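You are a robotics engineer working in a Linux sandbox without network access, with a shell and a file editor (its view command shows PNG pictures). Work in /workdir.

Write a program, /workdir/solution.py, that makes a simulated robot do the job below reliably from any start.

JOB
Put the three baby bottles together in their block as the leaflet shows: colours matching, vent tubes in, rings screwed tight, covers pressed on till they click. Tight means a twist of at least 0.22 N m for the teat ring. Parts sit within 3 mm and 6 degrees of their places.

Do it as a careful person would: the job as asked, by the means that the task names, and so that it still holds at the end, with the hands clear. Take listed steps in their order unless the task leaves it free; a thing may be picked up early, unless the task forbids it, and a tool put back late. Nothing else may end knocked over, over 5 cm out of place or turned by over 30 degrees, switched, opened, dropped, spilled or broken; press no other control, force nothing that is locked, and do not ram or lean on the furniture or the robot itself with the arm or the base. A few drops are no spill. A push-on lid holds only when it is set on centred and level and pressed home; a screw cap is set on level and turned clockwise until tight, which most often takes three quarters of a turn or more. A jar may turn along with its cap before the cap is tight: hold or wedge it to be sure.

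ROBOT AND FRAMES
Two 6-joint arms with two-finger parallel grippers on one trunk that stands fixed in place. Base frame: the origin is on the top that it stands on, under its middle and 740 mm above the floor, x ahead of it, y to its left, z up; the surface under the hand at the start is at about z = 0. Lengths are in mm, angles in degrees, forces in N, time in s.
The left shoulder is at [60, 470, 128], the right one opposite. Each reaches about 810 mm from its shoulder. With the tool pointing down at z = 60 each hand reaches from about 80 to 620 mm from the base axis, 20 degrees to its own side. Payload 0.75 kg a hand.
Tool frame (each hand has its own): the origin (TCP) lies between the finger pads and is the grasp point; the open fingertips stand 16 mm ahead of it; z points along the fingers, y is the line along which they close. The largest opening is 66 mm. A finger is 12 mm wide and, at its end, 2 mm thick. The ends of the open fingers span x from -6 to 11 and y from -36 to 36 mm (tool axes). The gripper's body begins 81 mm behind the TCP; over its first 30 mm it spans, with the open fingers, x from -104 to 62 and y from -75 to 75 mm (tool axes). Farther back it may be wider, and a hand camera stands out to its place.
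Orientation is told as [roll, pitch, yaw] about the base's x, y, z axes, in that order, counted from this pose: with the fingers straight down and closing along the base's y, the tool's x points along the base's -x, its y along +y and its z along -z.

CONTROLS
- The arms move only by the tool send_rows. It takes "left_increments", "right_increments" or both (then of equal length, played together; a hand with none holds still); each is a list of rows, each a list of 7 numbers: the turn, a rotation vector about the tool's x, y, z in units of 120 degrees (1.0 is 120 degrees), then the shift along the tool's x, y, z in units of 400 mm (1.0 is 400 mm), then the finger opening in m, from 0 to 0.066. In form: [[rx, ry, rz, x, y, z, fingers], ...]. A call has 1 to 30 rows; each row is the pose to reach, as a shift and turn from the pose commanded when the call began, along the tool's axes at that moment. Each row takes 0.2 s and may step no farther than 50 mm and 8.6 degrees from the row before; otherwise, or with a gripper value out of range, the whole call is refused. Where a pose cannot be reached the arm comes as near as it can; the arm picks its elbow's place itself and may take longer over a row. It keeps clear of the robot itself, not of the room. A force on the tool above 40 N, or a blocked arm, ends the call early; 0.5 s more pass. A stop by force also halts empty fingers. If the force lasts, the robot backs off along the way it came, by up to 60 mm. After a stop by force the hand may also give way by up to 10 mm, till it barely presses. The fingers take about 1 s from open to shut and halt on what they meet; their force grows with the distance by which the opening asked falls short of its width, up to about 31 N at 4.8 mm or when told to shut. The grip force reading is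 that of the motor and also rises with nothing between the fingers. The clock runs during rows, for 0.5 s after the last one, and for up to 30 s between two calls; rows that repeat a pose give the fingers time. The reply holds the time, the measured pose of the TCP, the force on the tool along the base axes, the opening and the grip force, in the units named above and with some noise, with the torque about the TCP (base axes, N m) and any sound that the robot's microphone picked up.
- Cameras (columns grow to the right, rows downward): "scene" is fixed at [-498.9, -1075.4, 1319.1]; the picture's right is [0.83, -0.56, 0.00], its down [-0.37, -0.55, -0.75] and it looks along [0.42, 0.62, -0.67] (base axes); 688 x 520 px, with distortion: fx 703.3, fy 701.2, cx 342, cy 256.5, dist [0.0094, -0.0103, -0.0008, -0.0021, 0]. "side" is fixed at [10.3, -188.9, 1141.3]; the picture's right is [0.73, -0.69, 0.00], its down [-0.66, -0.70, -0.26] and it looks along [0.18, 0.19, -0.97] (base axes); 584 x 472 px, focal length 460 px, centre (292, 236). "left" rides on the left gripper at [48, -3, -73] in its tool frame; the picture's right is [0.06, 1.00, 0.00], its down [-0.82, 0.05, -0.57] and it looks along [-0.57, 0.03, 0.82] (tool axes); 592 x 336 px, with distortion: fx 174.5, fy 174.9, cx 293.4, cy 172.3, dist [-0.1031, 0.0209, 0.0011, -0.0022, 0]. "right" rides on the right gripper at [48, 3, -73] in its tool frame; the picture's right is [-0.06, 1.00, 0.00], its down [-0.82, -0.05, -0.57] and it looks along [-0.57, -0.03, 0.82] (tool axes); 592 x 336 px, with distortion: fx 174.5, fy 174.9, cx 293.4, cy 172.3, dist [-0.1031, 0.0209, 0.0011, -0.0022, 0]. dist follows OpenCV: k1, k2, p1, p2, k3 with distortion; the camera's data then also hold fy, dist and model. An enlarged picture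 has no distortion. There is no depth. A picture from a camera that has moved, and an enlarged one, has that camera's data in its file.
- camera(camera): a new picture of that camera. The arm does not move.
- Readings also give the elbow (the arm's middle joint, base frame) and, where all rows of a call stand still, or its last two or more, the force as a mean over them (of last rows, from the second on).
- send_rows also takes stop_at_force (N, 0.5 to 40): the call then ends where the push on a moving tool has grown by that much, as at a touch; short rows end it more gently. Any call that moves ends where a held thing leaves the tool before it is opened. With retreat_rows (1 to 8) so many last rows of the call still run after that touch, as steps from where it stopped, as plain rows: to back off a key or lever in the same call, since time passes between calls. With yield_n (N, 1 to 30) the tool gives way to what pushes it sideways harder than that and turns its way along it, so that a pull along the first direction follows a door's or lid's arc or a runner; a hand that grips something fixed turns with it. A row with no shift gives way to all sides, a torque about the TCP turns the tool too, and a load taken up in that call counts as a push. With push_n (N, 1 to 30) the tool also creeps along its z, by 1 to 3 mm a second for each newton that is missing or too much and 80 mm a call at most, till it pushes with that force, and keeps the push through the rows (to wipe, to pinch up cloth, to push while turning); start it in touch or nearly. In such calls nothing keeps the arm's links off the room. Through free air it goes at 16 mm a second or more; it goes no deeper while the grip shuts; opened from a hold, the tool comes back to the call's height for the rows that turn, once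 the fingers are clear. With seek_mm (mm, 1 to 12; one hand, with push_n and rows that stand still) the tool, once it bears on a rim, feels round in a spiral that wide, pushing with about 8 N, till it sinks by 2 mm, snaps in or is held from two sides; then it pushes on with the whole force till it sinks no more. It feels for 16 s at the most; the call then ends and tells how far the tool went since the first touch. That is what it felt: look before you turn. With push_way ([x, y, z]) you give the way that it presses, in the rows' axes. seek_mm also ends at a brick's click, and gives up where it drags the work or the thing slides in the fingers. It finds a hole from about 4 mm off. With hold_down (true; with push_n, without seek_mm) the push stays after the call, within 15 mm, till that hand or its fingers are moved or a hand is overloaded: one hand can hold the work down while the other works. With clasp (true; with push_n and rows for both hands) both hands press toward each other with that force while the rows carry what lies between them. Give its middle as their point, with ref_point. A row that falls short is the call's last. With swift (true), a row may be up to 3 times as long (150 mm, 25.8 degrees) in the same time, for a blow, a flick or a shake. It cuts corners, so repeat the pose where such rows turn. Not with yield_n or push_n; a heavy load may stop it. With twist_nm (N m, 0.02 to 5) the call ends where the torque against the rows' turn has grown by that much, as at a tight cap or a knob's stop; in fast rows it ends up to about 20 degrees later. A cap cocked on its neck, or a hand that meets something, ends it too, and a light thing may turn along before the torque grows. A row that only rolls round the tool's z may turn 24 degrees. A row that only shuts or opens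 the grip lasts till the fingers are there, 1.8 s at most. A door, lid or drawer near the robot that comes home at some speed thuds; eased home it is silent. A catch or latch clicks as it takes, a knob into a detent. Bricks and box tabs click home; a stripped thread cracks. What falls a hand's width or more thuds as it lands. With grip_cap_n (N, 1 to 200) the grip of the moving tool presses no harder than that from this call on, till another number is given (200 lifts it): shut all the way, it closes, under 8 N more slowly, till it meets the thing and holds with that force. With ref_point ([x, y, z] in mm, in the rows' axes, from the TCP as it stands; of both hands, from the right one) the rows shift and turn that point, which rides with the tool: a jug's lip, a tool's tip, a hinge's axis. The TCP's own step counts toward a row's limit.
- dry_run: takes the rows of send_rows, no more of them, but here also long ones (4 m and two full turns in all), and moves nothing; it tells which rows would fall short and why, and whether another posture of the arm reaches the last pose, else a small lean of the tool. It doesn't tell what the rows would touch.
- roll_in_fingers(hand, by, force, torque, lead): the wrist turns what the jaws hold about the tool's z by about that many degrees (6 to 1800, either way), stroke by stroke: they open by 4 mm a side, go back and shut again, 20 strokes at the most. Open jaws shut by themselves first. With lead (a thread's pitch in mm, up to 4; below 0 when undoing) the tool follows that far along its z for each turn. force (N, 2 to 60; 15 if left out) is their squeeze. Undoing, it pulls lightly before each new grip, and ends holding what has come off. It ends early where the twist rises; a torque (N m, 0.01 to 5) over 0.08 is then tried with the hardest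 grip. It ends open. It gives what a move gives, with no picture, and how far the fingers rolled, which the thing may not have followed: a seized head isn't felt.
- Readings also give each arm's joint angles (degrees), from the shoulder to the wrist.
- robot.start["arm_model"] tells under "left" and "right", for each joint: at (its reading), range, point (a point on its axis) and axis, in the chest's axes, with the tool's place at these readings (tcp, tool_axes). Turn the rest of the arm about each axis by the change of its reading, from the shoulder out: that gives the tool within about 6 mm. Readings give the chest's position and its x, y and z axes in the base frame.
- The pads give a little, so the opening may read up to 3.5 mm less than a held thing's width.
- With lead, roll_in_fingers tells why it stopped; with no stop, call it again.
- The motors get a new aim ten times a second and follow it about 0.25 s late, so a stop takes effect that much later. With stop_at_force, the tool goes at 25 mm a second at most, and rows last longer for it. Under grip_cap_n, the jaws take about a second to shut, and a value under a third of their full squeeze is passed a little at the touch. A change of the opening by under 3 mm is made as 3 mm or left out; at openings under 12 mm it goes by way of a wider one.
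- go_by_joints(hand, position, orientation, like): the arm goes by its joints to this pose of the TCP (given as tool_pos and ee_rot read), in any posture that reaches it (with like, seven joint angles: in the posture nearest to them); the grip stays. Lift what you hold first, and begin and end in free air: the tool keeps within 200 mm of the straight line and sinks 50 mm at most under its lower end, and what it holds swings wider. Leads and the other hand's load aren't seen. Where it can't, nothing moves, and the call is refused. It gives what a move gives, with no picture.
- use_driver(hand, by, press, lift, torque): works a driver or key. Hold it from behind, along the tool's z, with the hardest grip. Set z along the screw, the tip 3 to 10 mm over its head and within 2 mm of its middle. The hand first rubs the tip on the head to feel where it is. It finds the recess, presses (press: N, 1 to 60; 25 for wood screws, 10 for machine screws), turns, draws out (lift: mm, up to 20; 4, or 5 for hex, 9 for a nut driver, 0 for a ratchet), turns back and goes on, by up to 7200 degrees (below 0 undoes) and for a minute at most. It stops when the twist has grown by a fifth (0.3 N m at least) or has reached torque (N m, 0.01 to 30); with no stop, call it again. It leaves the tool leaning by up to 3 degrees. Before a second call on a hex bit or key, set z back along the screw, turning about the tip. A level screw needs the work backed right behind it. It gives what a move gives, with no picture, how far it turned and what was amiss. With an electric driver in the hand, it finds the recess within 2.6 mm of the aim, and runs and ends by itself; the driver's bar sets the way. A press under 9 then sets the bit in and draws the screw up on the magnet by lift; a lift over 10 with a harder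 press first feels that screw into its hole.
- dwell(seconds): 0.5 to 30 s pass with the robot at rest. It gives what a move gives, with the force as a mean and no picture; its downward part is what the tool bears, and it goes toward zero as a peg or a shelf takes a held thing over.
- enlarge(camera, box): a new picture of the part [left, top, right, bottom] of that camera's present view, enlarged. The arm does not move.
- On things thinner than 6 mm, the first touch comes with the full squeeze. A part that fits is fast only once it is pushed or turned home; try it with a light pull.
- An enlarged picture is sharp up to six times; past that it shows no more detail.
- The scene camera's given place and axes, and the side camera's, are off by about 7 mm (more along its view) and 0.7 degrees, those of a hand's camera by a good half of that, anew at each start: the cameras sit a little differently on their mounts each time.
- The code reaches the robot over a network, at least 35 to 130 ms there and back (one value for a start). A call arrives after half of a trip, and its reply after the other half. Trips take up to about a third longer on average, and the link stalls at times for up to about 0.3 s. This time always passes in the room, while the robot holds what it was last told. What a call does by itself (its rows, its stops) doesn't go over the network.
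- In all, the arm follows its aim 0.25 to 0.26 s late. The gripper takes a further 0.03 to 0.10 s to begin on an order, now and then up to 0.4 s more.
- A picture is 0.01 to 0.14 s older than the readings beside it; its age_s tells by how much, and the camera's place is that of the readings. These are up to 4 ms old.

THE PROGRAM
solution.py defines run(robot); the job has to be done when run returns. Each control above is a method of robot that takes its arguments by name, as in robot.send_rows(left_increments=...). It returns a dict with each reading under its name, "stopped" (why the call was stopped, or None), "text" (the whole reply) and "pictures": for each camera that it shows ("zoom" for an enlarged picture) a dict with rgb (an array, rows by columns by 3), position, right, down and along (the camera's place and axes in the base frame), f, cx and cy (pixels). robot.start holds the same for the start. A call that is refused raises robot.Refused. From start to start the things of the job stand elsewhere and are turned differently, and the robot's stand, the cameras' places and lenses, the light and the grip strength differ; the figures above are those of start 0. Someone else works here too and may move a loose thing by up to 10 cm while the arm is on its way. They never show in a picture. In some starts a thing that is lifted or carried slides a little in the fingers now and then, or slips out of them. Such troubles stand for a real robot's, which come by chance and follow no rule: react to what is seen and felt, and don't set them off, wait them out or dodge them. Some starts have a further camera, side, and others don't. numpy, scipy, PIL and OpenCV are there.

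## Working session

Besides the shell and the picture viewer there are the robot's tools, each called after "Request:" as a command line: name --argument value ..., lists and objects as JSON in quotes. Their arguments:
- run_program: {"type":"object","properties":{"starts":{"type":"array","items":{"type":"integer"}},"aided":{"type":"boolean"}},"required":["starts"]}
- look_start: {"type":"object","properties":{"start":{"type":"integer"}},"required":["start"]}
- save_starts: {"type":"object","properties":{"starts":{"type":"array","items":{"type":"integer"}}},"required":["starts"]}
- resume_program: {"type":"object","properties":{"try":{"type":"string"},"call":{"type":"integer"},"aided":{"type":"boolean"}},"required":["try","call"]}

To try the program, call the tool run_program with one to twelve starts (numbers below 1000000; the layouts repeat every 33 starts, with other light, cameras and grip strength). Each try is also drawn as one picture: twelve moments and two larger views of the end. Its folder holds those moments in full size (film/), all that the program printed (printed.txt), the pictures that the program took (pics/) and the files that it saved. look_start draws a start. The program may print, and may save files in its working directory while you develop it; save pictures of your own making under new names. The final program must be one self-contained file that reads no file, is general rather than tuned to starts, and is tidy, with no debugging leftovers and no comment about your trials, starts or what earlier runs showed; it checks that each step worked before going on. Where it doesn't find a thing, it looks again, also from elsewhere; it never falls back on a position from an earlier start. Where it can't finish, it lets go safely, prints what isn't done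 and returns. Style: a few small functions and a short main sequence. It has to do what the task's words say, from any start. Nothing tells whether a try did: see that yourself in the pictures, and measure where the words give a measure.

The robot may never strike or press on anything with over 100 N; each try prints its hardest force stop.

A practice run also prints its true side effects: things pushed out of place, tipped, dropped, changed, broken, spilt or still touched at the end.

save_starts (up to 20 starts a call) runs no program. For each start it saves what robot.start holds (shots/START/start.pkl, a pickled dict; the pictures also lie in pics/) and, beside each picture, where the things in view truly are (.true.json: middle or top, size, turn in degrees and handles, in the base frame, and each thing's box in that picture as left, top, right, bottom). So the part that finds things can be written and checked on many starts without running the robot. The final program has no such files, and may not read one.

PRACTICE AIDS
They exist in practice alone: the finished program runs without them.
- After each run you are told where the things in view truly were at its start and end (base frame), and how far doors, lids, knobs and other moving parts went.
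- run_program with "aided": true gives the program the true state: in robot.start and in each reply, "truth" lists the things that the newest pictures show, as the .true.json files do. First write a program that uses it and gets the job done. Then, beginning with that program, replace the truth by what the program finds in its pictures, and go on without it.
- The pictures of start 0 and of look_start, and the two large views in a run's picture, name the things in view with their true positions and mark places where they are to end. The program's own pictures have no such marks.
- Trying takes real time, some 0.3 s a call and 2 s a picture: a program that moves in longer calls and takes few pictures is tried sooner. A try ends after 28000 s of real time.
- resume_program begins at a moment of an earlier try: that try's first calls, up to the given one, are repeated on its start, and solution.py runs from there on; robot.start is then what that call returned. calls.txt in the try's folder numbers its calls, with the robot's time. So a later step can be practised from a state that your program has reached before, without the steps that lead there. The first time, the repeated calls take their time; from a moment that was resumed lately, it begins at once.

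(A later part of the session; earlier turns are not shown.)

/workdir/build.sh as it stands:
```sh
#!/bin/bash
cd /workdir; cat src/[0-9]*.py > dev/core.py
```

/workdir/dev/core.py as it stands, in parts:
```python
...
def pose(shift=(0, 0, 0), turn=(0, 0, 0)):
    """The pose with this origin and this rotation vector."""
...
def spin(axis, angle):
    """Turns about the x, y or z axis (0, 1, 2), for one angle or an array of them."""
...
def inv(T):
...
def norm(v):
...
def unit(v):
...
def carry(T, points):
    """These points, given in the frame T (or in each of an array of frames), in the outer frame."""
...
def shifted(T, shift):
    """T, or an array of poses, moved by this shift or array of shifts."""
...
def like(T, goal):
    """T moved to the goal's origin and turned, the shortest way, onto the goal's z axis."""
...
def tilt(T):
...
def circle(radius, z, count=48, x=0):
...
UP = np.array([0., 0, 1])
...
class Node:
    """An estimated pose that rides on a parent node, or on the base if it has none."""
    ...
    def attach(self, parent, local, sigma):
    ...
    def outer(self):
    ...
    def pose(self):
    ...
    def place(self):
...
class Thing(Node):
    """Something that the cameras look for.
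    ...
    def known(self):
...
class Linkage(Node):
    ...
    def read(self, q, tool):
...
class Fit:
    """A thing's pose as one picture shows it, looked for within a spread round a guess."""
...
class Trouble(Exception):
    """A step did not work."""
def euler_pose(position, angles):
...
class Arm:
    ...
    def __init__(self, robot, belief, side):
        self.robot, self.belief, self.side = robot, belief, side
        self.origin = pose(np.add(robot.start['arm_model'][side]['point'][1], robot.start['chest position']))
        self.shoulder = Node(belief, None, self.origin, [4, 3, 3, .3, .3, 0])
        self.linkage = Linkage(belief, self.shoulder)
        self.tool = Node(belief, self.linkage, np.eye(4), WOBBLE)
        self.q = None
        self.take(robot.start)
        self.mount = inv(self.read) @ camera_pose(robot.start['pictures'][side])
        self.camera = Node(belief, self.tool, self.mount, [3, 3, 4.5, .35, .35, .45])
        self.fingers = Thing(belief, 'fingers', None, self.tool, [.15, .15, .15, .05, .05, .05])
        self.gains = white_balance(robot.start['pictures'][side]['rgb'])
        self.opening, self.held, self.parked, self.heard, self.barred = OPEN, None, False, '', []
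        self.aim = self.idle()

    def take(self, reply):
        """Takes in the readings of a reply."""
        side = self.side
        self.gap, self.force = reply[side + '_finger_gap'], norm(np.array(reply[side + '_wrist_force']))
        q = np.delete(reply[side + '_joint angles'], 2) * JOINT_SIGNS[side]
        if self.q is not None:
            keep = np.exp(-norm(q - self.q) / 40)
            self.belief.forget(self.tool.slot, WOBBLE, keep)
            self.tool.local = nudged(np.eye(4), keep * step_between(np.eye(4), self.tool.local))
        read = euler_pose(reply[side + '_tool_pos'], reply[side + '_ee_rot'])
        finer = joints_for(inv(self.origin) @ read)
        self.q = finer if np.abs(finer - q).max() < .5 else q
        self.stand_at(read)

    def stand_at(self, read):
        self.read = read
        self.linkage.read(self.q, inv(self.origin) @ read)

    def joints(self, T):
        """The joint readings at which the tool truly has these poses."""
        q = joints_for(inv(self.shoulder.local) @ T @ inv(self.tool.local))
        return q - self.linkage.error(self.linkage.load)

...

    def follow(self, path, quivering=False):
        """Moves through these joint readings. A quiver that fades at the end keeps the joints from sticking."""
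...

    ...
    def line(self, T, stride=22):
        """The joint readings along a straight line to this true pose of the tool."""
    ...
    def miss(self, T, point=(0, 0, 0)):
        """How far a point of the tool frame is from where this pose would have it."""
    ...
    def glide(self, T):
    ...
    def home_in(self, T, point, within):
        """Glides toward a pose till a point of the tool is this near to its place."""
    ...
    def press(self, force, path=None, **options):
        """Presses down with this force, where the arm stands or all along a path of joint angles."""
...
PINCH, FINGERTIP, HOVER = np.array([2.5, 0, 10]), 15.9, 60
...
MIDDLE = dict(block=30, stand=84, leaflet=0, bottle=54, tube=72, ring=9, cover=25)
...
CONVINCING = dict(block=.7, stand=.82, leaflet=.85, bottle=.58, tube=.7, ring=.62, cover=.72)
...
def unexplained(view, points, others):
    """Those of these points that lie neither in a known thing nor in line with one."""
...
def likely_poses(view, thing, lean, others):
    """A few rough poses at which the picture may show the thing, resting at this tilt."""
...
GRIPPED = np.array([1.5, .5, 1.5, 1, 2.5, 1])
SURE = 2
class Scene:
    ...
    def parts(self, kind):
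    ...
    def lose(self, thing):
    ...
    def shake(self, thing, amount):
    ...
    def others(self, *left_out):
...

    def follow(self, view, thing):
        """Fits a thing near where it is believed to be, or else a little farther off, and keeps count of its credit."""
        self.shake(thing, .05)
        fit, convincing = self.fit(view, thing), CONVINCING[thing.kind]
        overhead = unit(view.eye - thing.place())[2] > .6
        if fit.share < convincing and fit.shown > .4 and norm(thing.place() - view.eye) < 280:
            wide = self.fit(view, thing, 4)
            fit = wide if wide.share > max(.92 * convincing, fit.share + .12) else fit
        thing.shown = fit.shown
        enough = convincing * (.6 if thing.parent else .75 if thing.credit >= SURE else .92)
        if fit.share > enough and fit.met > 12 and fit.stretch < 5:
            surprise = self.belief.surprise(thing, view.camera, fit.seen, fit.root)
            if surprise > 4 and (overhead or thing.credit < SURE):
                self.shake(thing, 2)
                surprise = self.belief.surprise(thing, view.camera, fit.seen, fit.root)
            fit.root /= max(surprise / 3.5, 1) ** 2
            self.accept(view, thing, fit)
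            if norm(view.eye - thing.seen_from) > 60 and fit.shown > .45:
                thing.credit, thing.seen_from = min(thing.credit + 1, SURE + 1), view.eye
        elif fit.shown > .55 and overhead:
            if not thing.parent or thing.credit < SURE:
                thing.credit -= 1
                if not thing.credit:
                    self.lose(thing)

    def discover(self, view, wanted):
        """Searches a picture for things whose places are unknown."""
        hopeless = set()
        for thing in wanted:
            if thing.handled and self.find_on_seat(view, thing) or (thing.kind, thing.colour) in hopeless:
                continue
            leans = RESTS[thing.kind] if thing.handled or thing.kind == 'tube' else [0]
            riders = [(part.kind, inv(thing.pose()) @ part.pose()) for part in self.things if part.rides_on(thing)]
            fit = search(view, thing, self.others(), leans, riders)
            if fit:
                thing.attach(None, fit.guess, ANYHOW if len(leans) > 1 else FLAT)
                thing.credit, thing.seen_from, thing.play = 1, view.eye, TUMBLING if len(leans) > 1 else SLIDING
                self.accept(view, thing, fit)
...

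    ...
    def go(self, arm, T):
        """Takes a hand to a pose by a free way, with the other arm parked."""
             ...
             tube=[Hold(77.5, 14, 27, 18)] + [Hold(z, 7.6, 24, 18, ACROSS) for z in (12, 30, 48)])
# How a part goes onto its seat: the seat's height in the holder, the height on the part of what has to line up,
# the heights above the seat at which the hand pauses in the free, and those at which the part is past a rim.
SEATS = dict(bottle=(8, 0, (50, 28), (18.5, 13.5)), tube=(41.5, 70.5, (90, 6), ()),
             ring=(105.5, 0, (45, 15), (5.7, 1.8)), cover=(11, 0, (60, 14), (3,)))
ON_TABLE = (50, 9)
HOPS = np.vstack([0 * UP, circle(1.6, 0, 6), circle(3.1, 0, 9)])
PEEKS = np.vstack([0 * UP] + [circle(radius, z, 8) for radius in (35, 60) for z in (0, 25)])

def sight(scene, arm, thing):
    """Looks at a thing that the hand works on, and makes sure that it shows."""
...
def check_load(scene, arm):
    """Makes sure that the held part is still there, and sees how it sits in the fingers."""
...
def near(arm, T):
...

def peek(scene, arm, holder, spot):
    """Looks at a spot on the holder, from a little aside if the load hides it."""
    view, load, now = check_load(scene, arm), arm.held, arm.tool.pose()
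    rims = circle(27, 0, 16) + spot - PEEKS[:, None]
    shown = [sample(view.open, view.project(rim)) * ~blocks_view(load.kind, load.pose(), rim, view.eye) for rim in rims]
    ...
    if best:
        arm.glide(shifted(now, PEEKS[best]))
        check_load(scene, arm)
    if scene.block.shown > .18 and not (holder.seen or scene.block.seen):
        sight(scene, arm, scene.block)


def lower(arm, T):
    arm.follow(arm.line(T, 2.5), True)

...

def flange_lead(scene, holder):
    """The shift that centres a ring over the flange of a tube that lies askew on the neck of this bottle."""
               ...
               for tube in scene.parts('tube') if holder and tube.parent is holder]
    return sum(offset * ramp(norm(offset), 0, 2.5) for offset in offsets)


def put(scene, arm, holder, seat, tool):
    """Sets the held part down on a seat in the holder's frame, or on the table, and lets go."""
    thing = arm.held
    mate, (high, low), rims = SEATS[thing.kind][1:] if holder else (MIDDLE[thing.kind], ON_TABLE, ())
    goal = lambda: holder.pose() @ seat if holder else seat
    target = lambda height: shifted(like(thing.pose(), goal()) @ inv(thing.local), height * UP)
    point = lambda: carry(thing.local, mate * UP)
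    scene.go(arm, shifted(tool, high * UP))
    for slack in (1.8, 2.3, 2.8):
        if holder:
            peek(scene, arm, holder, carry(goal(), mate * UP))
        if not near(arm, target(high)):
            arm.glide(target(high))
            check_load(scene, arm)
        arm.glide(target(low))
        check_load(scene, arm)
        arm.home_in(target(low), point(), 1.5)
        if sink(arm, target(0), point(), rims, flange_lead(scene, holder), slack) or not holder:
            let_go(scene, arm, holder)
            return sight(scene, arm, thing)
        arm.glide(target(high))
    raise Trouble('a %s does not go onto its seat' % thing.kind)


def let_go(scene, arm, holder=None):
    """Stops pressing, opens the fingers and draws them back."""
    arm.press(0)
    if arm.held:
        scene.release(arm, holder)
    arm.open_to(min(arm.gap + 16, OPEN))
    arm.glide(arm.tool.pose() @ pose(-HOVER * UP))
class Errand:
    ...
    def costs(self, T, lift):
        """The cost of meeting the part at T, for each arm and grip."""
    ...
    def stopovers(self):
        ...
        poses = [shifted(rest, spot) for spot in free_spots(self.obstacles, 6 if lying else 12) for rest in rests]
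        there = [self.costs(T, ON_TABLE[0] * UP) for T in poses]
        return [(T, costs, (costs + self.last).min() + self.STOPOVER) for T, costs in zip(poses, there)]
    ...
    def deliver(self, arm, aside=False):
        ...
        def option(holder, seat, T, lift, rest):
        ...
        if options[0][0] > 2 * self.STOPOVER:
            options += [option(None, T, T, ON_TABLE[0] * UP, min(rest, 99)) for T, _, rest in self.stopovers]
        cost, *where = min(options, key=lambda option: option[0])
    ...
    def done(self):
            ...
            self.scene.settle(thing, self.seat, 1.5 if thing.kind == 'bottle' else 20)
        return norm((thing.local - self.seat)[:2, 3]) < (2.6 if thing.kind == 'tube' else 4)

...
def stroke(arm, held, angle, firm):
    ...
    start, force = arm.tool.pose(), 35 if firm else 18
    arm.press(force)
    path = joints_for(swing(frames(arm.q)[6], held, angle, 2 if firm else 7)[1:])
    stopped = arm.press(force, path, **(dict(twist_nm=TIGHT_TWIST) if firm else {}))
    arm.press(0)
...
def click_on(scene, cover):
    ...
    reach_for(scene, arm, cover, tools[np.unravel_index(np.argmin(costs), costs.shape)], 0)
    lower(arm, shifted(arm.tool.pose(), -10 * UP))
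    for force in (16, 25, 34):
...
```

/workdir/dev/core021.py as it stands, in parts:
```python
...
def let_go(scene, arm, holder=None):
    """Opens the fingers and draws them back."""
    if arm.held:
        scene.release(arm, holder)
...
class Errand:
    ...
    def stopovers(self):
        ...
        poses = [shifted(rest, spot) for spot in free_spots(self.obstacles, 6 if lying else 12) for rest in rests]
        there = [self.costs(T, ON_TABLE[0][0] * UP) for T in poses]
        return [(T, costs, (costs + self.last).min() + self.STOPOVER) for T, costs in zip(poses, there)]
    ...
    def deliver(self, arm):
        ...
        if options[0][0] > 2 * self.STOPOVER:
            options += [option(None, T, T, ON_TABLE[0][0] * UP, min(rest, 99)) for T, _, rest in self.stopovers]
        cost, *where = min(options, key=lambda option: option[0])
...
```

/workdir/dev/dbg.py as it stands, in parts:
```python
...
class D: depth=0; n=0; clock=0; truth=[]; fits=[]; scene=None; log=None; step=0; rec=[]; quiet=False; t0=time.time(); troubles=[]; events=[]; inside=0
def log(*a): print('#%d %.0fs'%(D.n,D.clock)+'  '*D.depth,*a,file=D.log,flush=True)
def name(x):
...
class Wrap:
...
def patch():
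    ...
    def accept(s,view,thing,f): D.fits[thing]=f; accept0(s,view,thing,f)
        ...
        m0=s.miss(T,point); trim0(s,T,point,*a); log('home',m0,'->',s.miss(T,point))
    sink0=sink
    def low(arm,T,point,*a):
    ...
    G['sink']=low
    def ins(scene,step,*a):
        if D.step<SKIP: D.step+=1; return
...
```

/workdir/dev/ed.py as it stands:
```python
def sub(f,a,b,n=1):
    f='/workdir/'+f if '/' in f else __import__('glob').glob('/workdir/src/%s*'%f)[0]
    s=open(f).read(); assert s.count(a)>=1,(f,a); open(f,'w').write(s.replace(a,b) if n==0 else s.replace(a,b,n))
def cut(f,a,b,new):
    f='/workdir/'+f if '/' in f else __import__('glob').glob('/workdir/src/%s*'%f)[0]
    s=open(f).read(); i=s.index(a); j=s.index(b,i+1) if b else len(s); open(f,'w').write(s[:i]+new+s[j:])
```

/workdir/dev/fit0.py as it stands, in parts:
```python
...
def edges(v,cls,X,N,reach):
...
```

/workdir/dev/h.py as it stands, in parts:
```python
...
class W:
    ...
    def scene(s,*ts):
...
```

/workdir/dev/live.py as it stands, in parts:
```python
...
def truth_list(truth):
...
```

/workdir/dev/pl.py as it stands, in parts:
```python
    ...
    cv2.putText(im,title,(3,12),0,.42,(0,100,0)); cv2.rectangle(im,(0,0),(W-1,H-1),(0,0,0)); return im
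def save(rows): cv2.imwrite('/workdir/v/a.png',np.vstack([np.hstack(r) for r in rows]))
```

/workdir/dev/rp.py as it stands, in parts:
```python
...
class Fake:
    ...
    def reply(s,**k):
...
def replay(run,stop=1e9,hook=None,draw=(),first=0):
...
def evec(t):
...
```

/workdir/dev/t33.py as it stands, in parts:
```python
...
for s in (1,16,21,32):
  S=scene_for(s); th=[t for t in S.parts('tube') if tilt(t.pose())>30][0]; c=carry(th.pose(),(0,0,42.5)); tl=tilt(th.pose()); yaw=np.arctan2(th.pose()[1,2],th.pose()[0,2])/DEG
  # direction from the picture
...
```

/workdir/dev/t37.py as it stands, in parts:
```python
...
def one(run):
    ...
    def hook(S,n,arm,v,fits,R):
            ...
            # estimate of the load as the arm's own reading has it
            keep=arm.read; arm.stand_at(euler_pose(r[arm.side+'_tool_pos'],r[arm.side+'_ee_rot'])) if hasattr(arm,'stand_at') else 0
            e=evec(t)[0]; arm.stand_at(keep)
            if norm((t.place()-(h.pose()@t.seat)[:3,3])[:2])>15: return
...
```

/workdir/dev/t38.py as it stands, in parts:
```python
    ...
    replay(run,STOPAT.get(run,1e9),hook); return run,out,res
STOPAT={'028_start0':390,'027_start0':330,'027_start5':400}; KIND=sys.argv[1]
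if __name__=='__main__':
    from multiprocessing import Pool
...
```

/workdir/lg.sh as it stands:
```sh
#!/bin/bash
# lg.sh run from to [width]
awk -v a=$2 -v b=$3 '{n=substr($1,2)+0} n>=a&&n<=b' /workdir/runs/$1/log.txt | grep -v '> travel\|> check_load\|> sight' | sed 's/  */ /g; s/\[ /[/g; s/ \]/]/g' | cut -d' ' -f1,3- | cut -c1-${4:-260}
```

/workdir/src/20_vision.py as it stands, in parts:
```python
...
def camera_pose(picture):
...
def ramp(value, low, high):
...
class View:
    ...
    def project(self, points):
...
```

```bash
cd /workdir/dev; export OMP_NUM_THREADS=1 OPENBLAS_NUM_THREADS=1; cat ../src/45_search.py; cat > t40.py <<'EOF'
from rp import *
def one(run):
    out=[]
    def hook(S,n,arm,v,fits,R):
        for t,f in fits.items():
            if t.kind in('fingers','leaflet','stand') or f.shown<.4 or norm(t.place()-v.eye)>300: continue
            e,tl=evec(t)
            if norm(e)<6 and abs(tl-tilt(t.pose()))<5: out.append((t.kind,'held' if t is arm.held else 'seated' if t.parent else 'loose',f.share))
    replay(run,STOPAT.get(run,1e9),hook); return out
STOPAT={'028_start0':390,'027_start0':330,'027_start5':400}
if __name__=='__main__':
    from multiprocessing import Pool
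    A={}
    for out in Pool(2).imap(one,sys.argv[1:]):
        for k,w,s in out: A.setdefault((k,w),[]).append(s)
    for k,v in sorted(A.items()): print(k,len(v),np.round(np.percentile(v,[0,3,10,50,90]),2).tolist())
EOF
python3 t40.py 028_start0 028_start16 028_start32 027_start5
```

```text
# ---------------------------------------------------------------- finding things in a picture

# For each kind: the height of its middle, the tilts at which it can rest, the least share of its edges to be met.
MIDDLE = dict(block=30, stand=84, leaflet=0, bottle=54, tube=72, ring=9, cover=25)
RESTS = dict(bottle=(0, 90), tube=(0, 78.5), ring=(0, 117), cover=(0, 90, 180))
CONVINCING = dict(block=.7, stand=.82, leaflet=.85, bottle=.58, tube=.7, ring=.62, cover=.72)


def resting(kind, lean):
    """The pose of a thing that rests on the table at this tilt, with its middle over the origin."""
    T = spin(1, lean) @ pose(-MIDDLE[kind] * UP)
    return shifted(T, -UP * carry(T, surface(kind) if lean else [(0, 0, 0)])[:, 2].min())


def unexplained(view, points, others):
    """Those of these points that lie neither in a known thing nor in line with one."""
    for kind, T in others:
        behind = points + (0 if kind in BOXES else 80) * unit(points - view.eye)
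        points = points[~blocks_view(kind, T, behind, view.eye) & (distance(kind, T, points) > 4)]
    return points


def spots_for(view, thing, height, step):
    """The points at this height where the picture shows the thing's colour."""
    bounds = np.s_[300:640:step, -400:400:step] if thing.kind == 'leaflet' else np.s_[-90:660:step, -740:720:step]
    spots = np.mgrid[bounds].reshape(2, -1).T
    spots = np.c_[spots, np.full(len(spots), height)]
    if thing.kind == 'leaflet':
        return spots
    shows = view.share(thing.colour) * view.open * (view.pale() if thing.colour == 'white' else 1)
    shows = cv2.dilate(shows, np.ones((int(view.focal[0] * dict(bottle=.17, ring=.08).get(thing.kind, .012)),) * 2))
    return spots[(sample(shows, view.project(spots)) > .5) & (unit(view.eye - spots)[:, 2] > .6)]


def contrast(view, thing, poses, width):
    """For each pose, how far the thing's colour lies inside its outline and not outside."""
    pieces = outline(thing, np.array([0, -50, 2000.] if thing.kind in BOXES else [250., 0, 350]))
    points, out = (np.vstack([p[i] for p in pieces if p[0] == thing.colour]) for i in (1, 2))
    points, out = (a[::len(a) // 30 + 1] for a in (points, out))
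    inner, outer = (view.project(carry(poses, points + side * out)) for side in (-min(width, 3), width))
    share = view.share(thing.colour)
    if thing.colour == 'white':
        brighter = (sample(view.hsv[2], inner) + 1) / (sample(view.hsv[2], outer) + 1)
        score = sample(share, inner) * ramp(brighter, 1.03, 1.2)
    else:
        score = np.maximum(sample(share, inner) - sample(share, outer), 0)
    return (score * sample(view.open, outer)).mean(1)


def likely_poses(view, thing, lean, others):
    """A few rough poses at which the picture may show the thing, resting at this tilt."""
    rest, step = resting(thing.kind, lean), 8 if thing.kind in BOXES else 4
    spots = unexplained(view, spots_for(view, thing, carry(rest, MIDDLE[thing.kind] * UP)[2], step), others)
    yaws = (np.arange(-115, -64, 3) if thing.kind == 'leaflet' else np.arange(0, 180, 5) if thing.kind in BOXES
            else np.arange(0, 360, 10) if lean % 180 else np.zeros(1))
    poses = shifted(spin(2, yaws) @ rest, spots[:, None] * (1, 1, 0)).reshape(-1, 4, 4)
    if not len(poses):
        return
    if thing.kind in BODIES:
        eye = np.einsum('ni,nij->nj', view.eye - poses[:, :3, 3], poses[:, :3, :3])
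        poses = poses @ spin(2, np.arctan2(eye[:, 1], eye[:, 0]) / DEG)
    scores = np.concatenate([contrast(view, thing, poses[i:i + 4000], step) for i in range(0, len(poses), 4000)])
    middles = carry(poses, [MIDDLE[thing.kind] * UP])[:, 0]
    for _ in range(7):
        best = np.argmax(scores)
        if scores[best] < .2:
            return
        yield poses[best]
        scores[norm(middles - middles[best]) < 4 * step] = 0


def search(view, thing, others, leans, riders):
    """The best convincing fit of the thing on the table, with what rides on it, if this picture has one."""
    askew = 5 if len(leans) > 1 else 2.5
    spread, best, most = np.diag([6, 6, 6, askew, askew, 4]) ** 2, None, 0
    in_sight = .4 if riders else .5 if thing.kind == 'leaflet' else .68
    for lean in leans:
        for T in likely_poses(view, thing, lean, others):
            if thing.kind == 'block' and T[:3, 0] @ thing.pose()[:3, 0] < 0:
                T = T @ spin(2, 180)
            fit = Fit(view, thing, T, spread, others + [(kind, T @ local) for kind, local in riders])
            if (fit.share > CONVINCING[thing.kind] * (.85 if riders else 1) and fit.shown > in_sight and fit.stretch < 4.5
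                    and len(unexplained(view, carry(fit.T, [MIDDLE[thing.kind] * UP]), others))):
                merit = fit.share * (2 + fit.shown) - fit.stretch / 20
                best, most = (fit, merit) if merit > most else (best, most)
    return best
('block', 'loose') 27 [0.66, 0.69, 0.71, 0.75, 0.87]
('bottle', 'held') 55 [0.55, 0.56, 0.59, 0.78, 0.89]
('bottle', 'loose') 33 [0.51, 0.56, 0.61, 0.83, 0.92]
('bottle', 'seated') 181 [0.37, 0.43, 0.51, 0.67, 0.93]
('cover', 'held') 29 [0.47, 0.5, 0.54, 0.75, 0.84]
('cover', 'loose') 101 [0.51, 0.58, 0.67, 0.87, 0.94]
('cover', 'seated') 37 [0.78, 0.8, 0.83, 0.98, 0.99]
('ring', 'held') 79 [0.57, 0.65, 0.69, 0.77, 0.81]
('ring', 'loose') 40 [0.58, 0.61, 0.62, 0.72, 0.87]
('ring', 'seated') 74 [0.25, 0.59, 0.63, 0.75, 0.83]
('tube', 'held') 86 [0.62, 0.66, 0.74, 0.88, 0.97]
('tube', 'loose') 56 [0.48, 0.53, 0.62, 0.81, 0.91]
('tube', 'seated') 132 [0.6, 0.68, 0.76, 0.86, 0.95]
```

```bash
cd /workdir; ./lg.sh 028_start1 0 267 200 | grep "inspect\|tube" | grep -v "look . $" | awk '/inspect/{printf "%s %s %s %s %s; ", $1,$4,$5,$7,$8; next} {print ""; print}' | cut -c1-1500 | head -40
```

```text
#0 [230. 60. 0 ; 
#3 look l block(c0>1) 0.82 v0.9 s3.4 [319.2 -118.9 -0.] e[28 9 0] t0/0; leaflet(c0>1) 0.98 v0.6 s1.9 [535.8 -32.1 -0.]; ringG(c0>1) 0.82 v1.0 s4.2 [212.5 75.1 0.1] e[16 4 0] t0/0; tube0(c0>1) 0.82 v1.
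#5 [380. 260. 0 ; #9 [470. 480. 0 ; #13 [250. 520. 0 ; 
#16 look l tube2(c0>1) 0.75 v0.8 s0.9 [468.1 359. 3.9] e[9 2 -2] t76/75
#17 [130. 290. 0 ; 
#19 > lose tube2

#19 look l -bottleP(c1>0) 0.53 v1.0 s2.0 [508.5 388.1 -0.] e[8 2 0] t0/0; -tube2(c1>0) 0.63 v0.9 s1.3 [468. 358.3 4.] e[9 1 -1] t76/75; bottleG(c0>1) 0.77 v1.0 s2.3 [177.3 216.1 -0.] e[9 0 0] t0/0
#21 [230. -60. 0 ; #26 [380. -260. 0 ; #30 [470. -480. 0 ; #34 [250. -520. 0 ; #38 [130. -290. 0 ; #42 [505.7 383.8 115 270; #47 [406.6 325.4 115 270; #51 [341.1 -565.6 115 270; #56 [406.6 325.4 25 270; #61 [230. 60. 70 ; #65 [380. 260. 70 ; #69 [470. 480. 70 ; #73 [250. 520. 70 ; #77 [130. 290. 70 ; #81 [230. -60. -70 ; #86 [380. -260. -70 ; #90 [470. -480. -70 ; #94 [250. -520. -70 ; #98 [130. -290. -70 ; #102 [406.6 325.4 -25 270; #107 [406.6 325.4 -115 270; #111 [230. 60. -70 ; 
#113 look l tube1 0.86 v1.0 s0.5 [300.1 50.4 0.6] e[3 -1 0] t0/0

#114 look l tube1 0.88 v0.8 s0.6 [299.9 50.4 0.6] e[3 -1 0] t0/0

#115 look l tube1 0.88 v1.0 s0.1 [299.9 50.3 0.7] e[3 -2 0] t0/0
#115 [380. 260. -70 ; #119 [470. 480. -70 ; #123 [250. 520. -70 ; #127 [130. 290. -70 ; #131 [230. -60. 70 ; #138 [380. -260. 70 ; #142 [470. -480. 70 ; #146 [250. -520. 70 ; #150 [130. -290. 70 ; #154 [406.6 325.4 185 270; #161 [406.6 325.4 95 270; #166 [230. 60. 140 ; 
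#168 look l -bottleP(c3>2) 0.43 v1.0 s0.8 [504.5 384.2 0.1] e[5 -2 0] t0/0; ringG 0.63 v1.0 s0.9 [199.4 69.5 -0.2] e[3 -2 -1] t0/0; tube1 0.95 v1.0 s0.9 [300. 50. 0.7] e[3 -2 0] t0/0

#169 look l ringG 0.56 v1.0 s0.9 [199.4 69.5 -0.2] e[3 -1 -1] t0/0; tube1 0.98 v1.0 s0.9 [300. 50.1 0.8] e[3 -2 0] t1/0

#170 look l ringG 0.61 v1.0 s0.7 [199.4 69.6 -0.2] e[3 -1 -1] t0/0; tube1 0.99 v0.3 s1.4 [300. 50.3 0.8] e[3 -2 0] t1/0
#170 [380. 260. 140 ; #174 [470. 480. 140 ; #178 [250. 520. 140 ; #182 [130. 290. 140 ; #186 [230. -60. -140 ; #191 [380. -260. -140 ; #195 [470. -480. -140 ; #199 [250. -520. -140 ; #203 [130. -290. -140 ; #207 [406.6 325.4 -95 270; #212 [406.6 325.4 -185 270; #217 [230. 60. -140 ; 
#221 look l ringG 0.50 v1.0 s1.1 [199.1 69.8 -0.3] e[3 -1 -1] t0/0; tube1 0.97 v1.0 s0.4 [300.1 50.3 0.2] e[3 -2 0] t0/0

#222 look l ringG 0.66 v1.0 s0.6 [198.9 69.8 -0.3] e[3 -1 -1] t0/0; tube1 0.99 v1.0 s0.3 [300. 50.2 0.2] e[3 -2 0] t0/0

#223 look l ringG 0.64 v1.0 s0.6 [198.9 69.8 -0.3] e[3 -1 -1] t0/0; tube1 0.99 v1.0 s0.5 [300. 50.2 0.2] e[3 -2 0] t0/0
#223 [380. 260. -140 ; #227 [470. 480. -140 ; #231 [250. 520. -140 ; #235 [130. 290. -140 ; #239 [230. -60. 140 ; #246 [380. -260. 140 ; #250 [470. -480. 140 ; #254 [250. -520. 140 ; #258 [130. -290. 140 ; 
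#262 !! TROUBLE a tube is nowhere to be seen
```

```bash
cd /workdir/dev; export OMP_NUM_THREADS=1 OPENBLAS_NUM_THREADS=1; cat > t41.py <<'EOF'
"""how the true lying tube shows in each picture"""
from rp import *
run=sys.argv[1]; az=float(sys.argv[2]); tiles=[]
def hook(S,n,arm,v,fits,R):
    if not S.stand.known(): return
    tr=[u for u in truth_list(R.start['truth']) if u[0]=='tube' and u[2]['tilt']>30][0]; st=[u for u in truth_list(R.start['truth']) if u[0]=='stand'][0]
    c=tr[1]+(S.stand.place()-st[1])*(1,1,0); T=pose(c)@spin(2,az)@spin(1,tr[2]['tilt'])@pose((0,0,-42.5))
    t=Thing.__new__(Thing); t.kind,t.colour,t.credit='tube','blue',0
    oth=[o for o in S.others() if o[0]!='tube' or norm(o[1][:3,3]-T[:3,3])>30]
    f=Fit(v,t,T,np.diag([3,3,2,3,3,3])**2.,oth)
    if f.shown>.3 and norm(c-v.eye)<520:
        un=len(unexplained(v,carry(f.T,[72*UP]),oth)); lp=[norm(carry(P,72*UP)-carry(T,72*UP)).round() for P in likely_poses(v,t,78.5,oth)]
        print(n,'eye',v.eye-c,'shown %.2f share %.2f'%(f.shown,f.share),'unexpl',un,'cands',[int(x) for x in lp])
        t.seen=True; px=v.project(c); im=np.clip(v.image[:,:,::-1],0,255).astype(np.uint8); w=int(130*v.focal[0]/norm(c-v.eye)); k=240/w
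        tile=cv2.resize(cv2.getRectSubPix(im,(w,w),tuple(map(float,px))),(240,240),interpolation=cv2.INTER_CUBIC)
        for u,wt in zip(f.edges.pixels,f.edges.weight): cv2.circle(tile,tuple(np.int32(((u-px)*k+119.5)*16)),14,(0,255,255) if wt>.4 else (0,0,255),-1,cv2.LINE_AA,4)
        cv2.putText(tile,'%d %.2f v%.2f'%(n,f.share,f.shown),(2,14),0,.5,(255,255,255),1); tiles.append(tile)
replay(run,int(sys.argv[3]),hook)
tiles=tiles[:24]; tiles+=[tiles[0]*0]*(-len(tiles)%6); cv2.imwrite('/workdir/v/a.png',np.vstack([np.hstack(tiles[i:i+6]) for i in range(0,len(tiles),6)]))
EOF
python3 t41.py 028_start1 201 130 | sed 's/  */ /g'
```

```text
7 eye [-161.3 -9. 352.8] shown 0.65 share 0.76 unexpl 1 cands [7, 352, 360, 280, 298, 323, 228]
8 eye [-162. -9.1 353. ] shown 0.45 share 0.82 unexpl 1 cands [7, 361, 281, 353, 279, 321, 354]
9 eye [-162.3 -9.6 354.2] shown 0.65 share 0.79 unexpl 1 cands [7, 13, 17]
11 eye [-85.9 134.7 353.5] shown 0.46 share 0.79 unexpl 0 cands [214, 311, 270, 8, 314, 271, 250]
12 eye [-85.9 135.6 354.3] shown 0.47 share 0.77 unexpl 1 cands [7, 217, 269, 270, 310, 245, 53]
15 eye [-301.7 144.8 353.3] shown 0.74 share 0.70 unexpl 1 cands [9, 213, 13, 23]
16 eye [-302.3 143.9 354.7] shown 0.77 share 0.69 unexpl 1 cands [9, 213, 12, 22, 25, 13]
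19 eye [-349.4 69.7 353.8] shown 0.90 share 0.61 unexpl 1 cands [8, 17, 300, 321, 15, 229, 21]
21 eye [-349.6 70. 353.8] shown 0.93 share 0.61 unexpl 1 cands [5, 16, 19, 18, 16, 30]
45 eye [ 72.9 -68.4 313.1] shown 0.34 share 0.61 unexpl 0 cands [67, 23, 50]
47 eye [ 73. -68.7 313.1] shown 0.34 share 0.61 unexpl 0 cands [55, 23, 37, 71]
59 eye [-136.9 -18.3 312.2] shown 0.65 share 0.82 unexpl 1 cands [6, 286, 296, 231, 271, 255, 16]
60 eye [-136.7 -18.1 312.1] shown 0.65 share 0.73 unexpl 1 cands [6, 296, 286, 16, 287, 219, 248]
61 eye [-136.7 -18.1 312.1] shown 0.65 share 0.74 unexpl 1 cands [6, 16]
67 eye [-146.9 -156.5 351.1] shown 0.62 share 0.80 unexpl 1 cands [6, 219, 235, 260, 221, 235]
68 eye [-147. -156.4 350.9] shown 0.63 share 0.77 unexpl 1 cands [6, 235, 219, 260, 16, 235]
69 eye [-147.1 -156.4 350.9] shown 0.62 share 0.76 unexpl 1 cands [6, 16]
105 eye [-102.3 74.6 311.7] shown 0.52 share 0.73 unexpl 1 cands [6]
106 eye [-101.9 74.9 311.8] shown 0.54 share 0.73 unexpl 1 cands [6, 275, 15]
107 eye [-101.8 75. 312. ] shown 0.53 share 0.68 unexpl 1 cands [6, 15]
109 eye [ 66.3 68.7 311.1] shown 0.34 share 0.66 unexpl 0 cands [54, 37, 19, 71]
110 eye [ 66.6 68.8 311.1] shown 0.34 share 0.64 unexpl 0 cands [54, 37, 19, 70]
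111 eye [ 66.7 68.8 311. ] shown 0.34 share 0.64 unexpl 0 cands [55, 37, 19, 71]
125 eye [-250.6 287.2 351.3] shown 0.78 share 0.64 unexpl 1 cands [10, 16]
```

View /workdir/v/a.png

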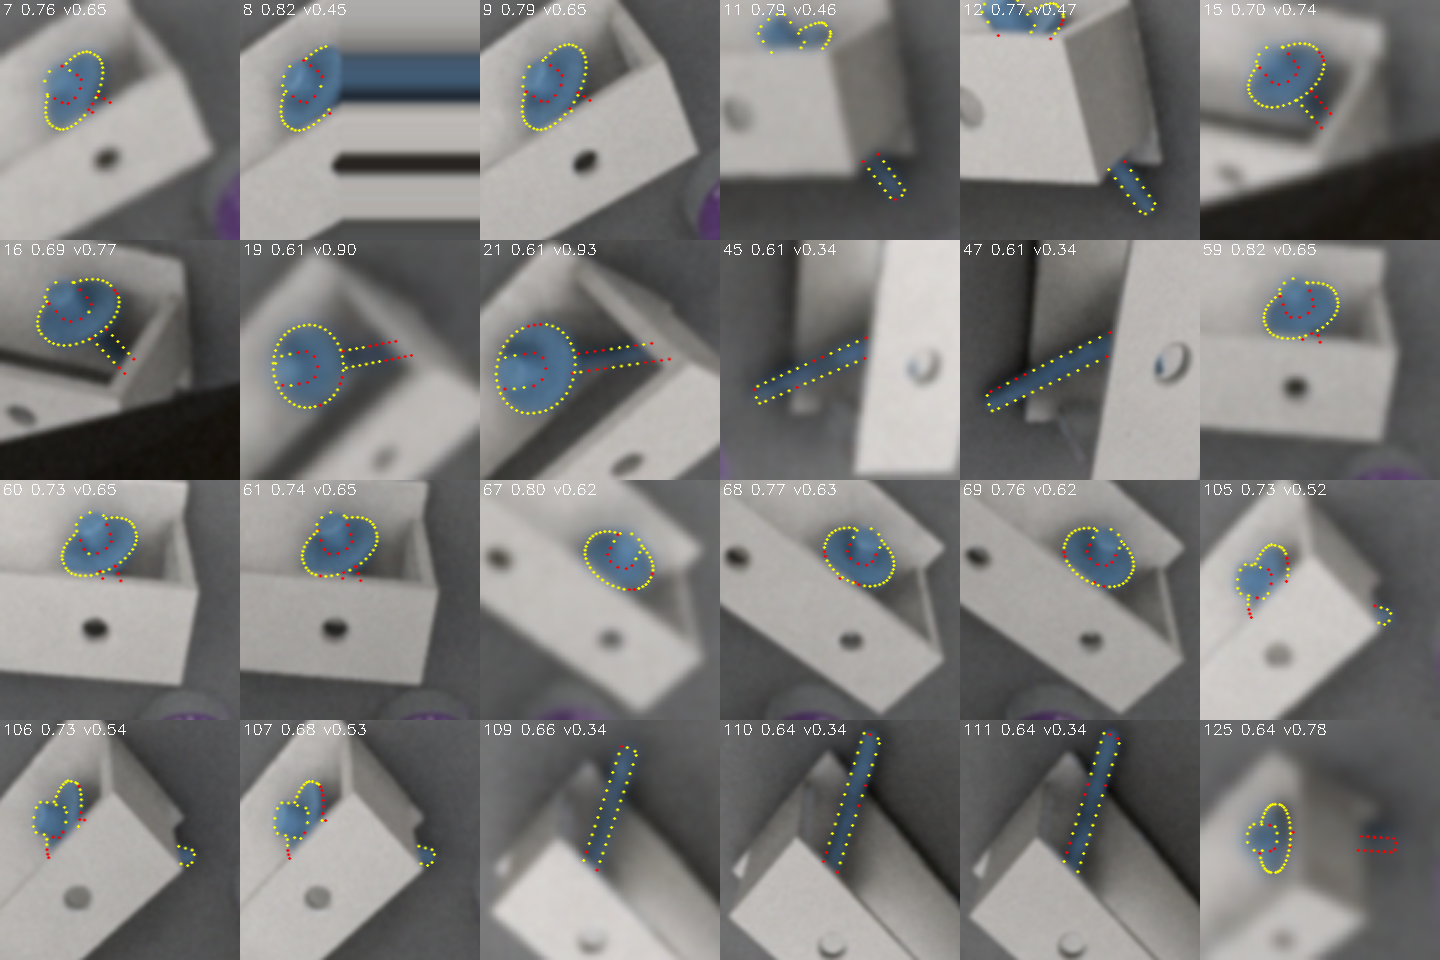

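```bash
cd /workdir/dev; export OMP_NUM_THREADS=1 OPENBLAS_NUM_THREADS=1; python3 - <<'EOF'
from ed import *
sub('45',"in_sight = .4 if riders else .5 if thing.kind == 'leaflet' else .68","in_sight = .4 if riders else .52 if thing.kind in ('leaflet', 'tube') else .68")
cut('50',"    def follow(self","    def discover(",'''    def follow(self, view, thing):
        """Fits a thing near where it is believed to be, or else a little farther off, and keeps count of its credit."""
        self.shake(thing, .05)
        fit, convincing = self.fit(view, thing), CONVINCING[thing.kind]
        away, overhead = norm(view.eye - thing.place()), unit(view.eye - thing.place())[2] > .6
        if fit.share < convincing and fit.shown > .4 and away < 280:
            wide = max([self.fit(view, thing, 4)] + self.swivelled(view, thing), key=lambda other: other.share)
            if wide.share > max(.92 * convincing, fit.share + .12):
                if wide.guess is not fit.guess and tilt(inv(wide.guess) @ fit.guess) > 5:
                    thing.attach(thing.parent, inv(thing.outer()) @ wide.guess, 3 * GRIPPED)
                fit = wide
        thing.shown = fit.shown
        enough = convincing * (.7 if thing.parent else .75 if thing.credit >= SURE else .92)
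        if fit.share > enough and fit.met > 12 and fit.stretch < 5:
            surprise = self.belief.surprise(thing, view.camera, fit.seen, fit.root)
            if surprise > 4 and (overhead or thing.credit < SURE):
                self.shake(thing, 2)
                surprise = self.belief.surprise(thing, view.camera, fit.seen, fit.root)
            fit.root /= max(surprise / 3.5, 1) ** 2
            self.accept(view, thing, fit)
            if norm(view.eye - thing.seen_from) > 60 and fit.shown > .45:
                thing.credit, thing.seen_from = min(thing.credit + 1, SURE + 1), view.eye
        elif fit.shown > .55 and overhead and (away < 420 or fit.share < .75 * convincing):
            if not thing.parent or thing.credit < SURE:
                thing.credit -= 1
                if not thing.credit:
                    self.lose(thing)

    def swivelled(self, view, thing):
        """Fits of a held part at the angles by which it may have turned between the pads."""
        if not any(arm.held is thing and arm.camera is view.camera for arm in self.arms):
            return []
        guesses = thing.outer() @ pose(PINCH) @ spin(1, [-48, -32, -16, 16, 32, 48]) @ pose(-PINCH) @ thing.local
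        fits = [Fit(view, thing, guess, np.diag([4, 4, 4, 5, 5, 5]) ** 2, self.others(thing)) for guess in guesses]
        return [fit for fit in fits if fit.shown > .4]

''')
sub('50',"if wide.guess is not fit.guess and tilt(","if tilt(")
cut('60',"# How a part goes onto its seat","HOPS =",'''# How a part goes onto its seat: the seat's height in the holder, the height on the part of what has to line up,
# the heights over the seat at which the hand pauses to look, and the steps down: each with the height that
# is aimed at and the height above which a rim has stopped the part.
SEATS = dict(bottle=(8, 0, (50, 28), [(18.5, 20.5), (13.5, 15.3), (-1.5, 5)]), tube=(41.5, 70.5, (90, 2.2), []),
             ring=(105.5, 0, (45, 15), [(5.7, 7.6), (1.2, 3.3), (-1.5, 3.3)]), cover=(11, 0, (60, 14), [(2, 5), (-1, 5)]))
ON_TABLE = (50, 9), [(-2, np.inf)]
''')
sub('60',"there = [self.costs(T, ON_TABLE[0] * UP)","there = [self.costs(T, ON_TABLE[0][0] * UP)")
sub('60',"option(None, T, T, ON_TABLE[0] * UP,","option(None, T, T, ON_TABLE[0][0] * UP,")
cut('60',"def lower(","def flange_lead(",'''def feel_down(scene, arm, T, point, height, limit):
    """Lowers the load to this height over a tool pose, hopping round on a rim that stops it above the limit.

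    Tells at what shift it got past.
    """
    for aside in HOPS:
        levels = np.r_[np.arange(arm.miss(T, point)[2] + 1.9, height, -2.5), height]
        path = [shifted(arm.tool.pose(), 1.9 * UP)] * 2 + [shifted(T, aside + z * UP) for z in (levels[0], *levels)]
        arm.follow(arm.joints(np.array(path)), True)
        if arm.miss(T, point)[2] < limit:
            return aside
        check_level(scene, arm)
    raise Trouble('a %s does not go onto its seat' % arm.held.kind)


def check_level(scene, arm):
    check_load(scene, arm)
    if tilt(arm.held.pose()) > 5.5:
        raise Trouble('a %s has tipped in the fingers' % arm.held.kind)


''')
cut('60',"def put(","def let_go(",'''def put(scene, arm, holder, seat, tool):
    """Sets the held part down on a seat in the holder's frame, or on the table, and lets go."""
    thing = arm.held
    mate, (high, low), steps = SEATS[thing.kind][1:] if holder else (MIDDLE[thing.kind], *ON_TABLE)
    goal = lambda: holder.pose() @ seat if holder else seat
    target = lambda height: shifted(like(thing.pose(), goal()) @ inv(thing.local), height * UP)
    point = lambda: carry(thing.local, mate * UP)
    scene.go(arm, shifted(tool, high * UP))
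    view = check_load(scene, arm)
    if holder:
        peek(scene, arm, view, holder, carry(goal(), mate * UP))
    if tilt(inv(tool) @ target(0)) > 14:
        raise Trouble('a %s has turned in the fingers' % thing.kind)
    if not near(arm, target(high)):
        arm.glide(target(high))
    arm.glide(target(low))
    check_load(scene, arm)
    arm.home_in(target(low), point(), 1.5 if steps else 1.1)
    T, lead = target(0), flange_lead(scene, holder)
    for step in steps:
        T, lead = shifted(T, feel_down(scene, arm, shifted(T, lead), point(), *step)), 0 * UP
    if holder and steps:
        check_level(scene, arm)
    let_go(scene, arm, holder)
    sight(scene, arm, thing)


''')
sub('60',"""    return sum(offset * ramp(norm(offset), 0, 2.5) for offset in offsets)""","""    return sum((offset * ramp(norm(offset), 0, 2.5) for offset in offsets), 0 * UP)""")
sub('60','''def peek(scene, arm, holder, spot):
    """Looks at a spot on the holder, from a little aside if the load hides it."""
    view, load, now = check_load(scene, arm), arm.held, arm.tool.pose()
''','''def peek(scene, arm, view, holder, spot):
    """Looks at a spot on the holder, from a little aside if the load hides it in this view."""
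    load, now = arm.held, arm.tool.pose()
''')
sub('60','''        arm.glide(shifted(now, PEEKS[best]))
        check_load(scene, arm)
''','''        arm.glide(shifted(now, PEEKS[best]))
    for thing in scene.things:
        if thing is holder or thing.parent is holder is not scene.block:
            scene.shake(thing, 6 if thing.kind == 'tube' else 1.5)
    check_load(scene, arm)
''')
sub('60','''    """Stops pressing, opens the fingers and draws them back."""
    arm.press(0)
''','''    """Opens the fingers and draws them back."""
''')
sub('60',"    lower(arm, shifted(arm.tool.pose(), -10 * UP))","    arm.follow(arm.line(shifted(arm.tool.pose(), -10 * UP), 2.5), True)")
sub('60',"""            arm.press(force)
    let_go""","""            arm.press(force)
    arm.press(0)
    let_go""")
sub('70',"""                if arm.held:
                    arm.press(0)
                    arm.glide""","""                arm.press(0)
                if arm.held:
                    arm.glide""")
sub('60',"(2.6 if thing.kind == 'tube' else 4)","(3.2 if thing.kind == 'tube' else 4)")
cut('30',"        self.stand_at(read)\n","    def joints(","        self.linkage.read(self.q, inv(self.origin) @ read)\n        return read\n\n")
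sub('30',"""        self.take(robot.start)
        self.mount = inv(self.read) @ camera_pose(robot.start['pictures'][side])
        self.camera = Node(belief, self.tool, self.mount, [3, 3, 4.5, .35, .35, .45])""","""        mount = inv(self.take(robot.start)) @ camera_pose(robot.start['pictures'][side])
        self.camera = Node(belief, self.tool, mount, [3, 3, 4.5, .35, .35, .45])""")
sub('30','"""Takes in the readings of a reply."""','"""Takes in the readings of a reply, and returns the tool pose that it tells."""')
s=open('dbg.py').read()
a=s.index("    sink0=sink"); b=s.index("    def ins(")
s=s[:a]+'''    feel0,let0=feel_down,let_go
    def low(scene,arm,T,point,*a):
        f0=arm.follow
        def f(*b): f0(*b); log('   at',arm.miss(T,point),'aim',a[0])
        arm.follow=f
        try: return feel0(scene,arm,T,point,*a)
        finally: del arm.follow
    def let(scene,arm,holder=None):
        if arm.held: log('LOWER',name(arm.held),'[]',True)
        return let0(scene,arm,holder)
    G['feel_down'],G['let_go']=low,let
'''+s[b:]
open('dbg.py','w').write(s)
s=open('t37.py').read()
s=s.replace("keep=arm.read; arm.stand_at(euler_pose(r[arm.side+'_tool_pos'],r[arm.side+'_ee_rot'])) if hasattr(arm,'stand_at') else 0","").replace("; arm.stand_at(keep)","")
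open('t37.py','w').write(s)
EOF
../build.sh; cat > t42.py <<'EOF'
"""discoveries and losses in the surveys of recorded runs"""
from rp import *
def one(run):
    out=[]; prev={}; R=Fake(run); first=min([n for n,m,*_ in R.events if m=='grasp'] or [130]); sure=[]
    def hook(S,n,arm,v,fits,R):
        for t in S.things:
            c=prev.get(t,0)
            if t.credit and not c and t.kind!='leaflet':
                D.truth=R.start.get('truth') or D.truth; e,tl=evec(t)
                if norm(e)>35 or abs(tl-tilt(t.pose()))>25: out.append('FALSE%d %s'%(n,name(t)))
                elif tl>30: out.append('lying%d'%n)
            if c and not t.credit: out.append('lost%d %s'%(n,name(t)))
            prev[t]=t.credit
        if not sure and all(t.credit>=2 for t in S.things): sure.append(n)
    replay(run,min(first,130),hook); return run,sure,out
if __name__=='__main__':
    from multiprocessing import Pool
    for r in Pool(2).imap(one,sys.argv[1:]): print(*r,flush=True)
EOF
time python3 t42.py 028_start1 028_start16 028_start0 028_start32 027_start3 027_start5; ls ../runs | tr '\n' ' '
```

```text
028_start1 [54] ['lying7', 'lost11 bottleP']
028_start16 [75] ['FALSE3 bottleO', 'lost4 bottleO', 'FALSE7 bottleO', 'lost8 bottleO', 'lying12', 'FALSE19 bottleO', 'lost30 bottleO', 'FALSE45 bottleO', 'lost46 bottleO']
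028_start0 [53] ['lying15']
028_start32 [41] ['FALSE3 bottleO', 'lying3', 'lost4 bottleO']
027_start3 [51] ['FALSE3 bottleO', 'FALSE3 bottleP', 'lying3', 'lost4 bottleO', 'lost4 bottleP', 'lost47 ringP']
027_start5 [65] ['FALSE3 bottleO', 'FALSE3 bottleP', 'lying3', 'lost4 bottleO', 'lost5 bottleP', 'FALSE7 bottleO', 'lost8 bottleO', 'lost53 ringP', 'lost57 ringP', 'lost61 ringP']
003_start4 004_start4 005_start23 005_start4 005_start5 006_start4 007_start23 008_start23 008_start26 009_start2 010_start2 011_start2 012_start2 013_start2 014_start2 015_start2 016_start2 017_start2 018_start0 018_start1 018_start10 018_start2 018_start3 018_start4 018_start5 018_start6 018_start7 018_start8 018_start9 019_start0 019_start2 019_start3 020_start0 020_start2 021_start0 021_start2 021_start3 021_start4 021_start5 021_start6 022_start0 022_start6 023_start0 024_start0 024_start3 024_start5 025_start0 025_start5 026_start0 027_start0 027_start3 027_start5 028_start0 028_start1 028_start16 028_start32 
real	0m50.106s
user	1m37.244s
sys	0m0.885s
```

```bash
cd /workdir/dev; export OMP_NUM_THREADS=1 OPENBLAS_NUM_THREADS=1; cat > t43.py <<'EOF'
from rp import *
tiles=[]
def hook(S,n,arm,v,fits,R):
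    for t in S.parts('ring'):
        f=fits.get(t)
        if f and f.shown>.55 and t.colour=='purple' and norm(t.place()-v.eye)<420:
            E=f.edges; c=carry(f.T,15*UP); px=v.project(c); im=np.clip(v.image[:,:,::-1],0,255).astype(np.uint8); w=int(90*v.focal[0]/norm(c-v.eye)); k=240/w
            tile=cv2.resize(cv2.getRectSubPix(im,(w,w),tuple(map(float,px))),(240,240),interpolation=cv2.INTER_CUBIC)
            for u,wt in zip(E.pixels,E.weight): cv2.circle(tile,tuple(np.int32(((u-px)*k+119.5)*16)),14,(0,255,255) if wt>.4 else (0,0,255),-1,cv2.LINE_AA,4)
            cv2.putText(tile,'%d %.2f v%.2f c%d'%(n,f.share,f.shown,t.credit),(2,14),0,.5,(255,255,255),1); tiles.append(tile)
replay('027_start5',66,hook); replay('027_start3',52,hook)
tiles=tiles[:24]; tiles+=[tiles[0]*0]*(-len(tiles)%6); cv2.imwrite('/workdir/v/a.png',np.vstack([np.hstack(tiles[i:i+6]) for i in range(0,len(tiles),6)]))
EOF
python3 t43.py
```

```text
(no output)
```

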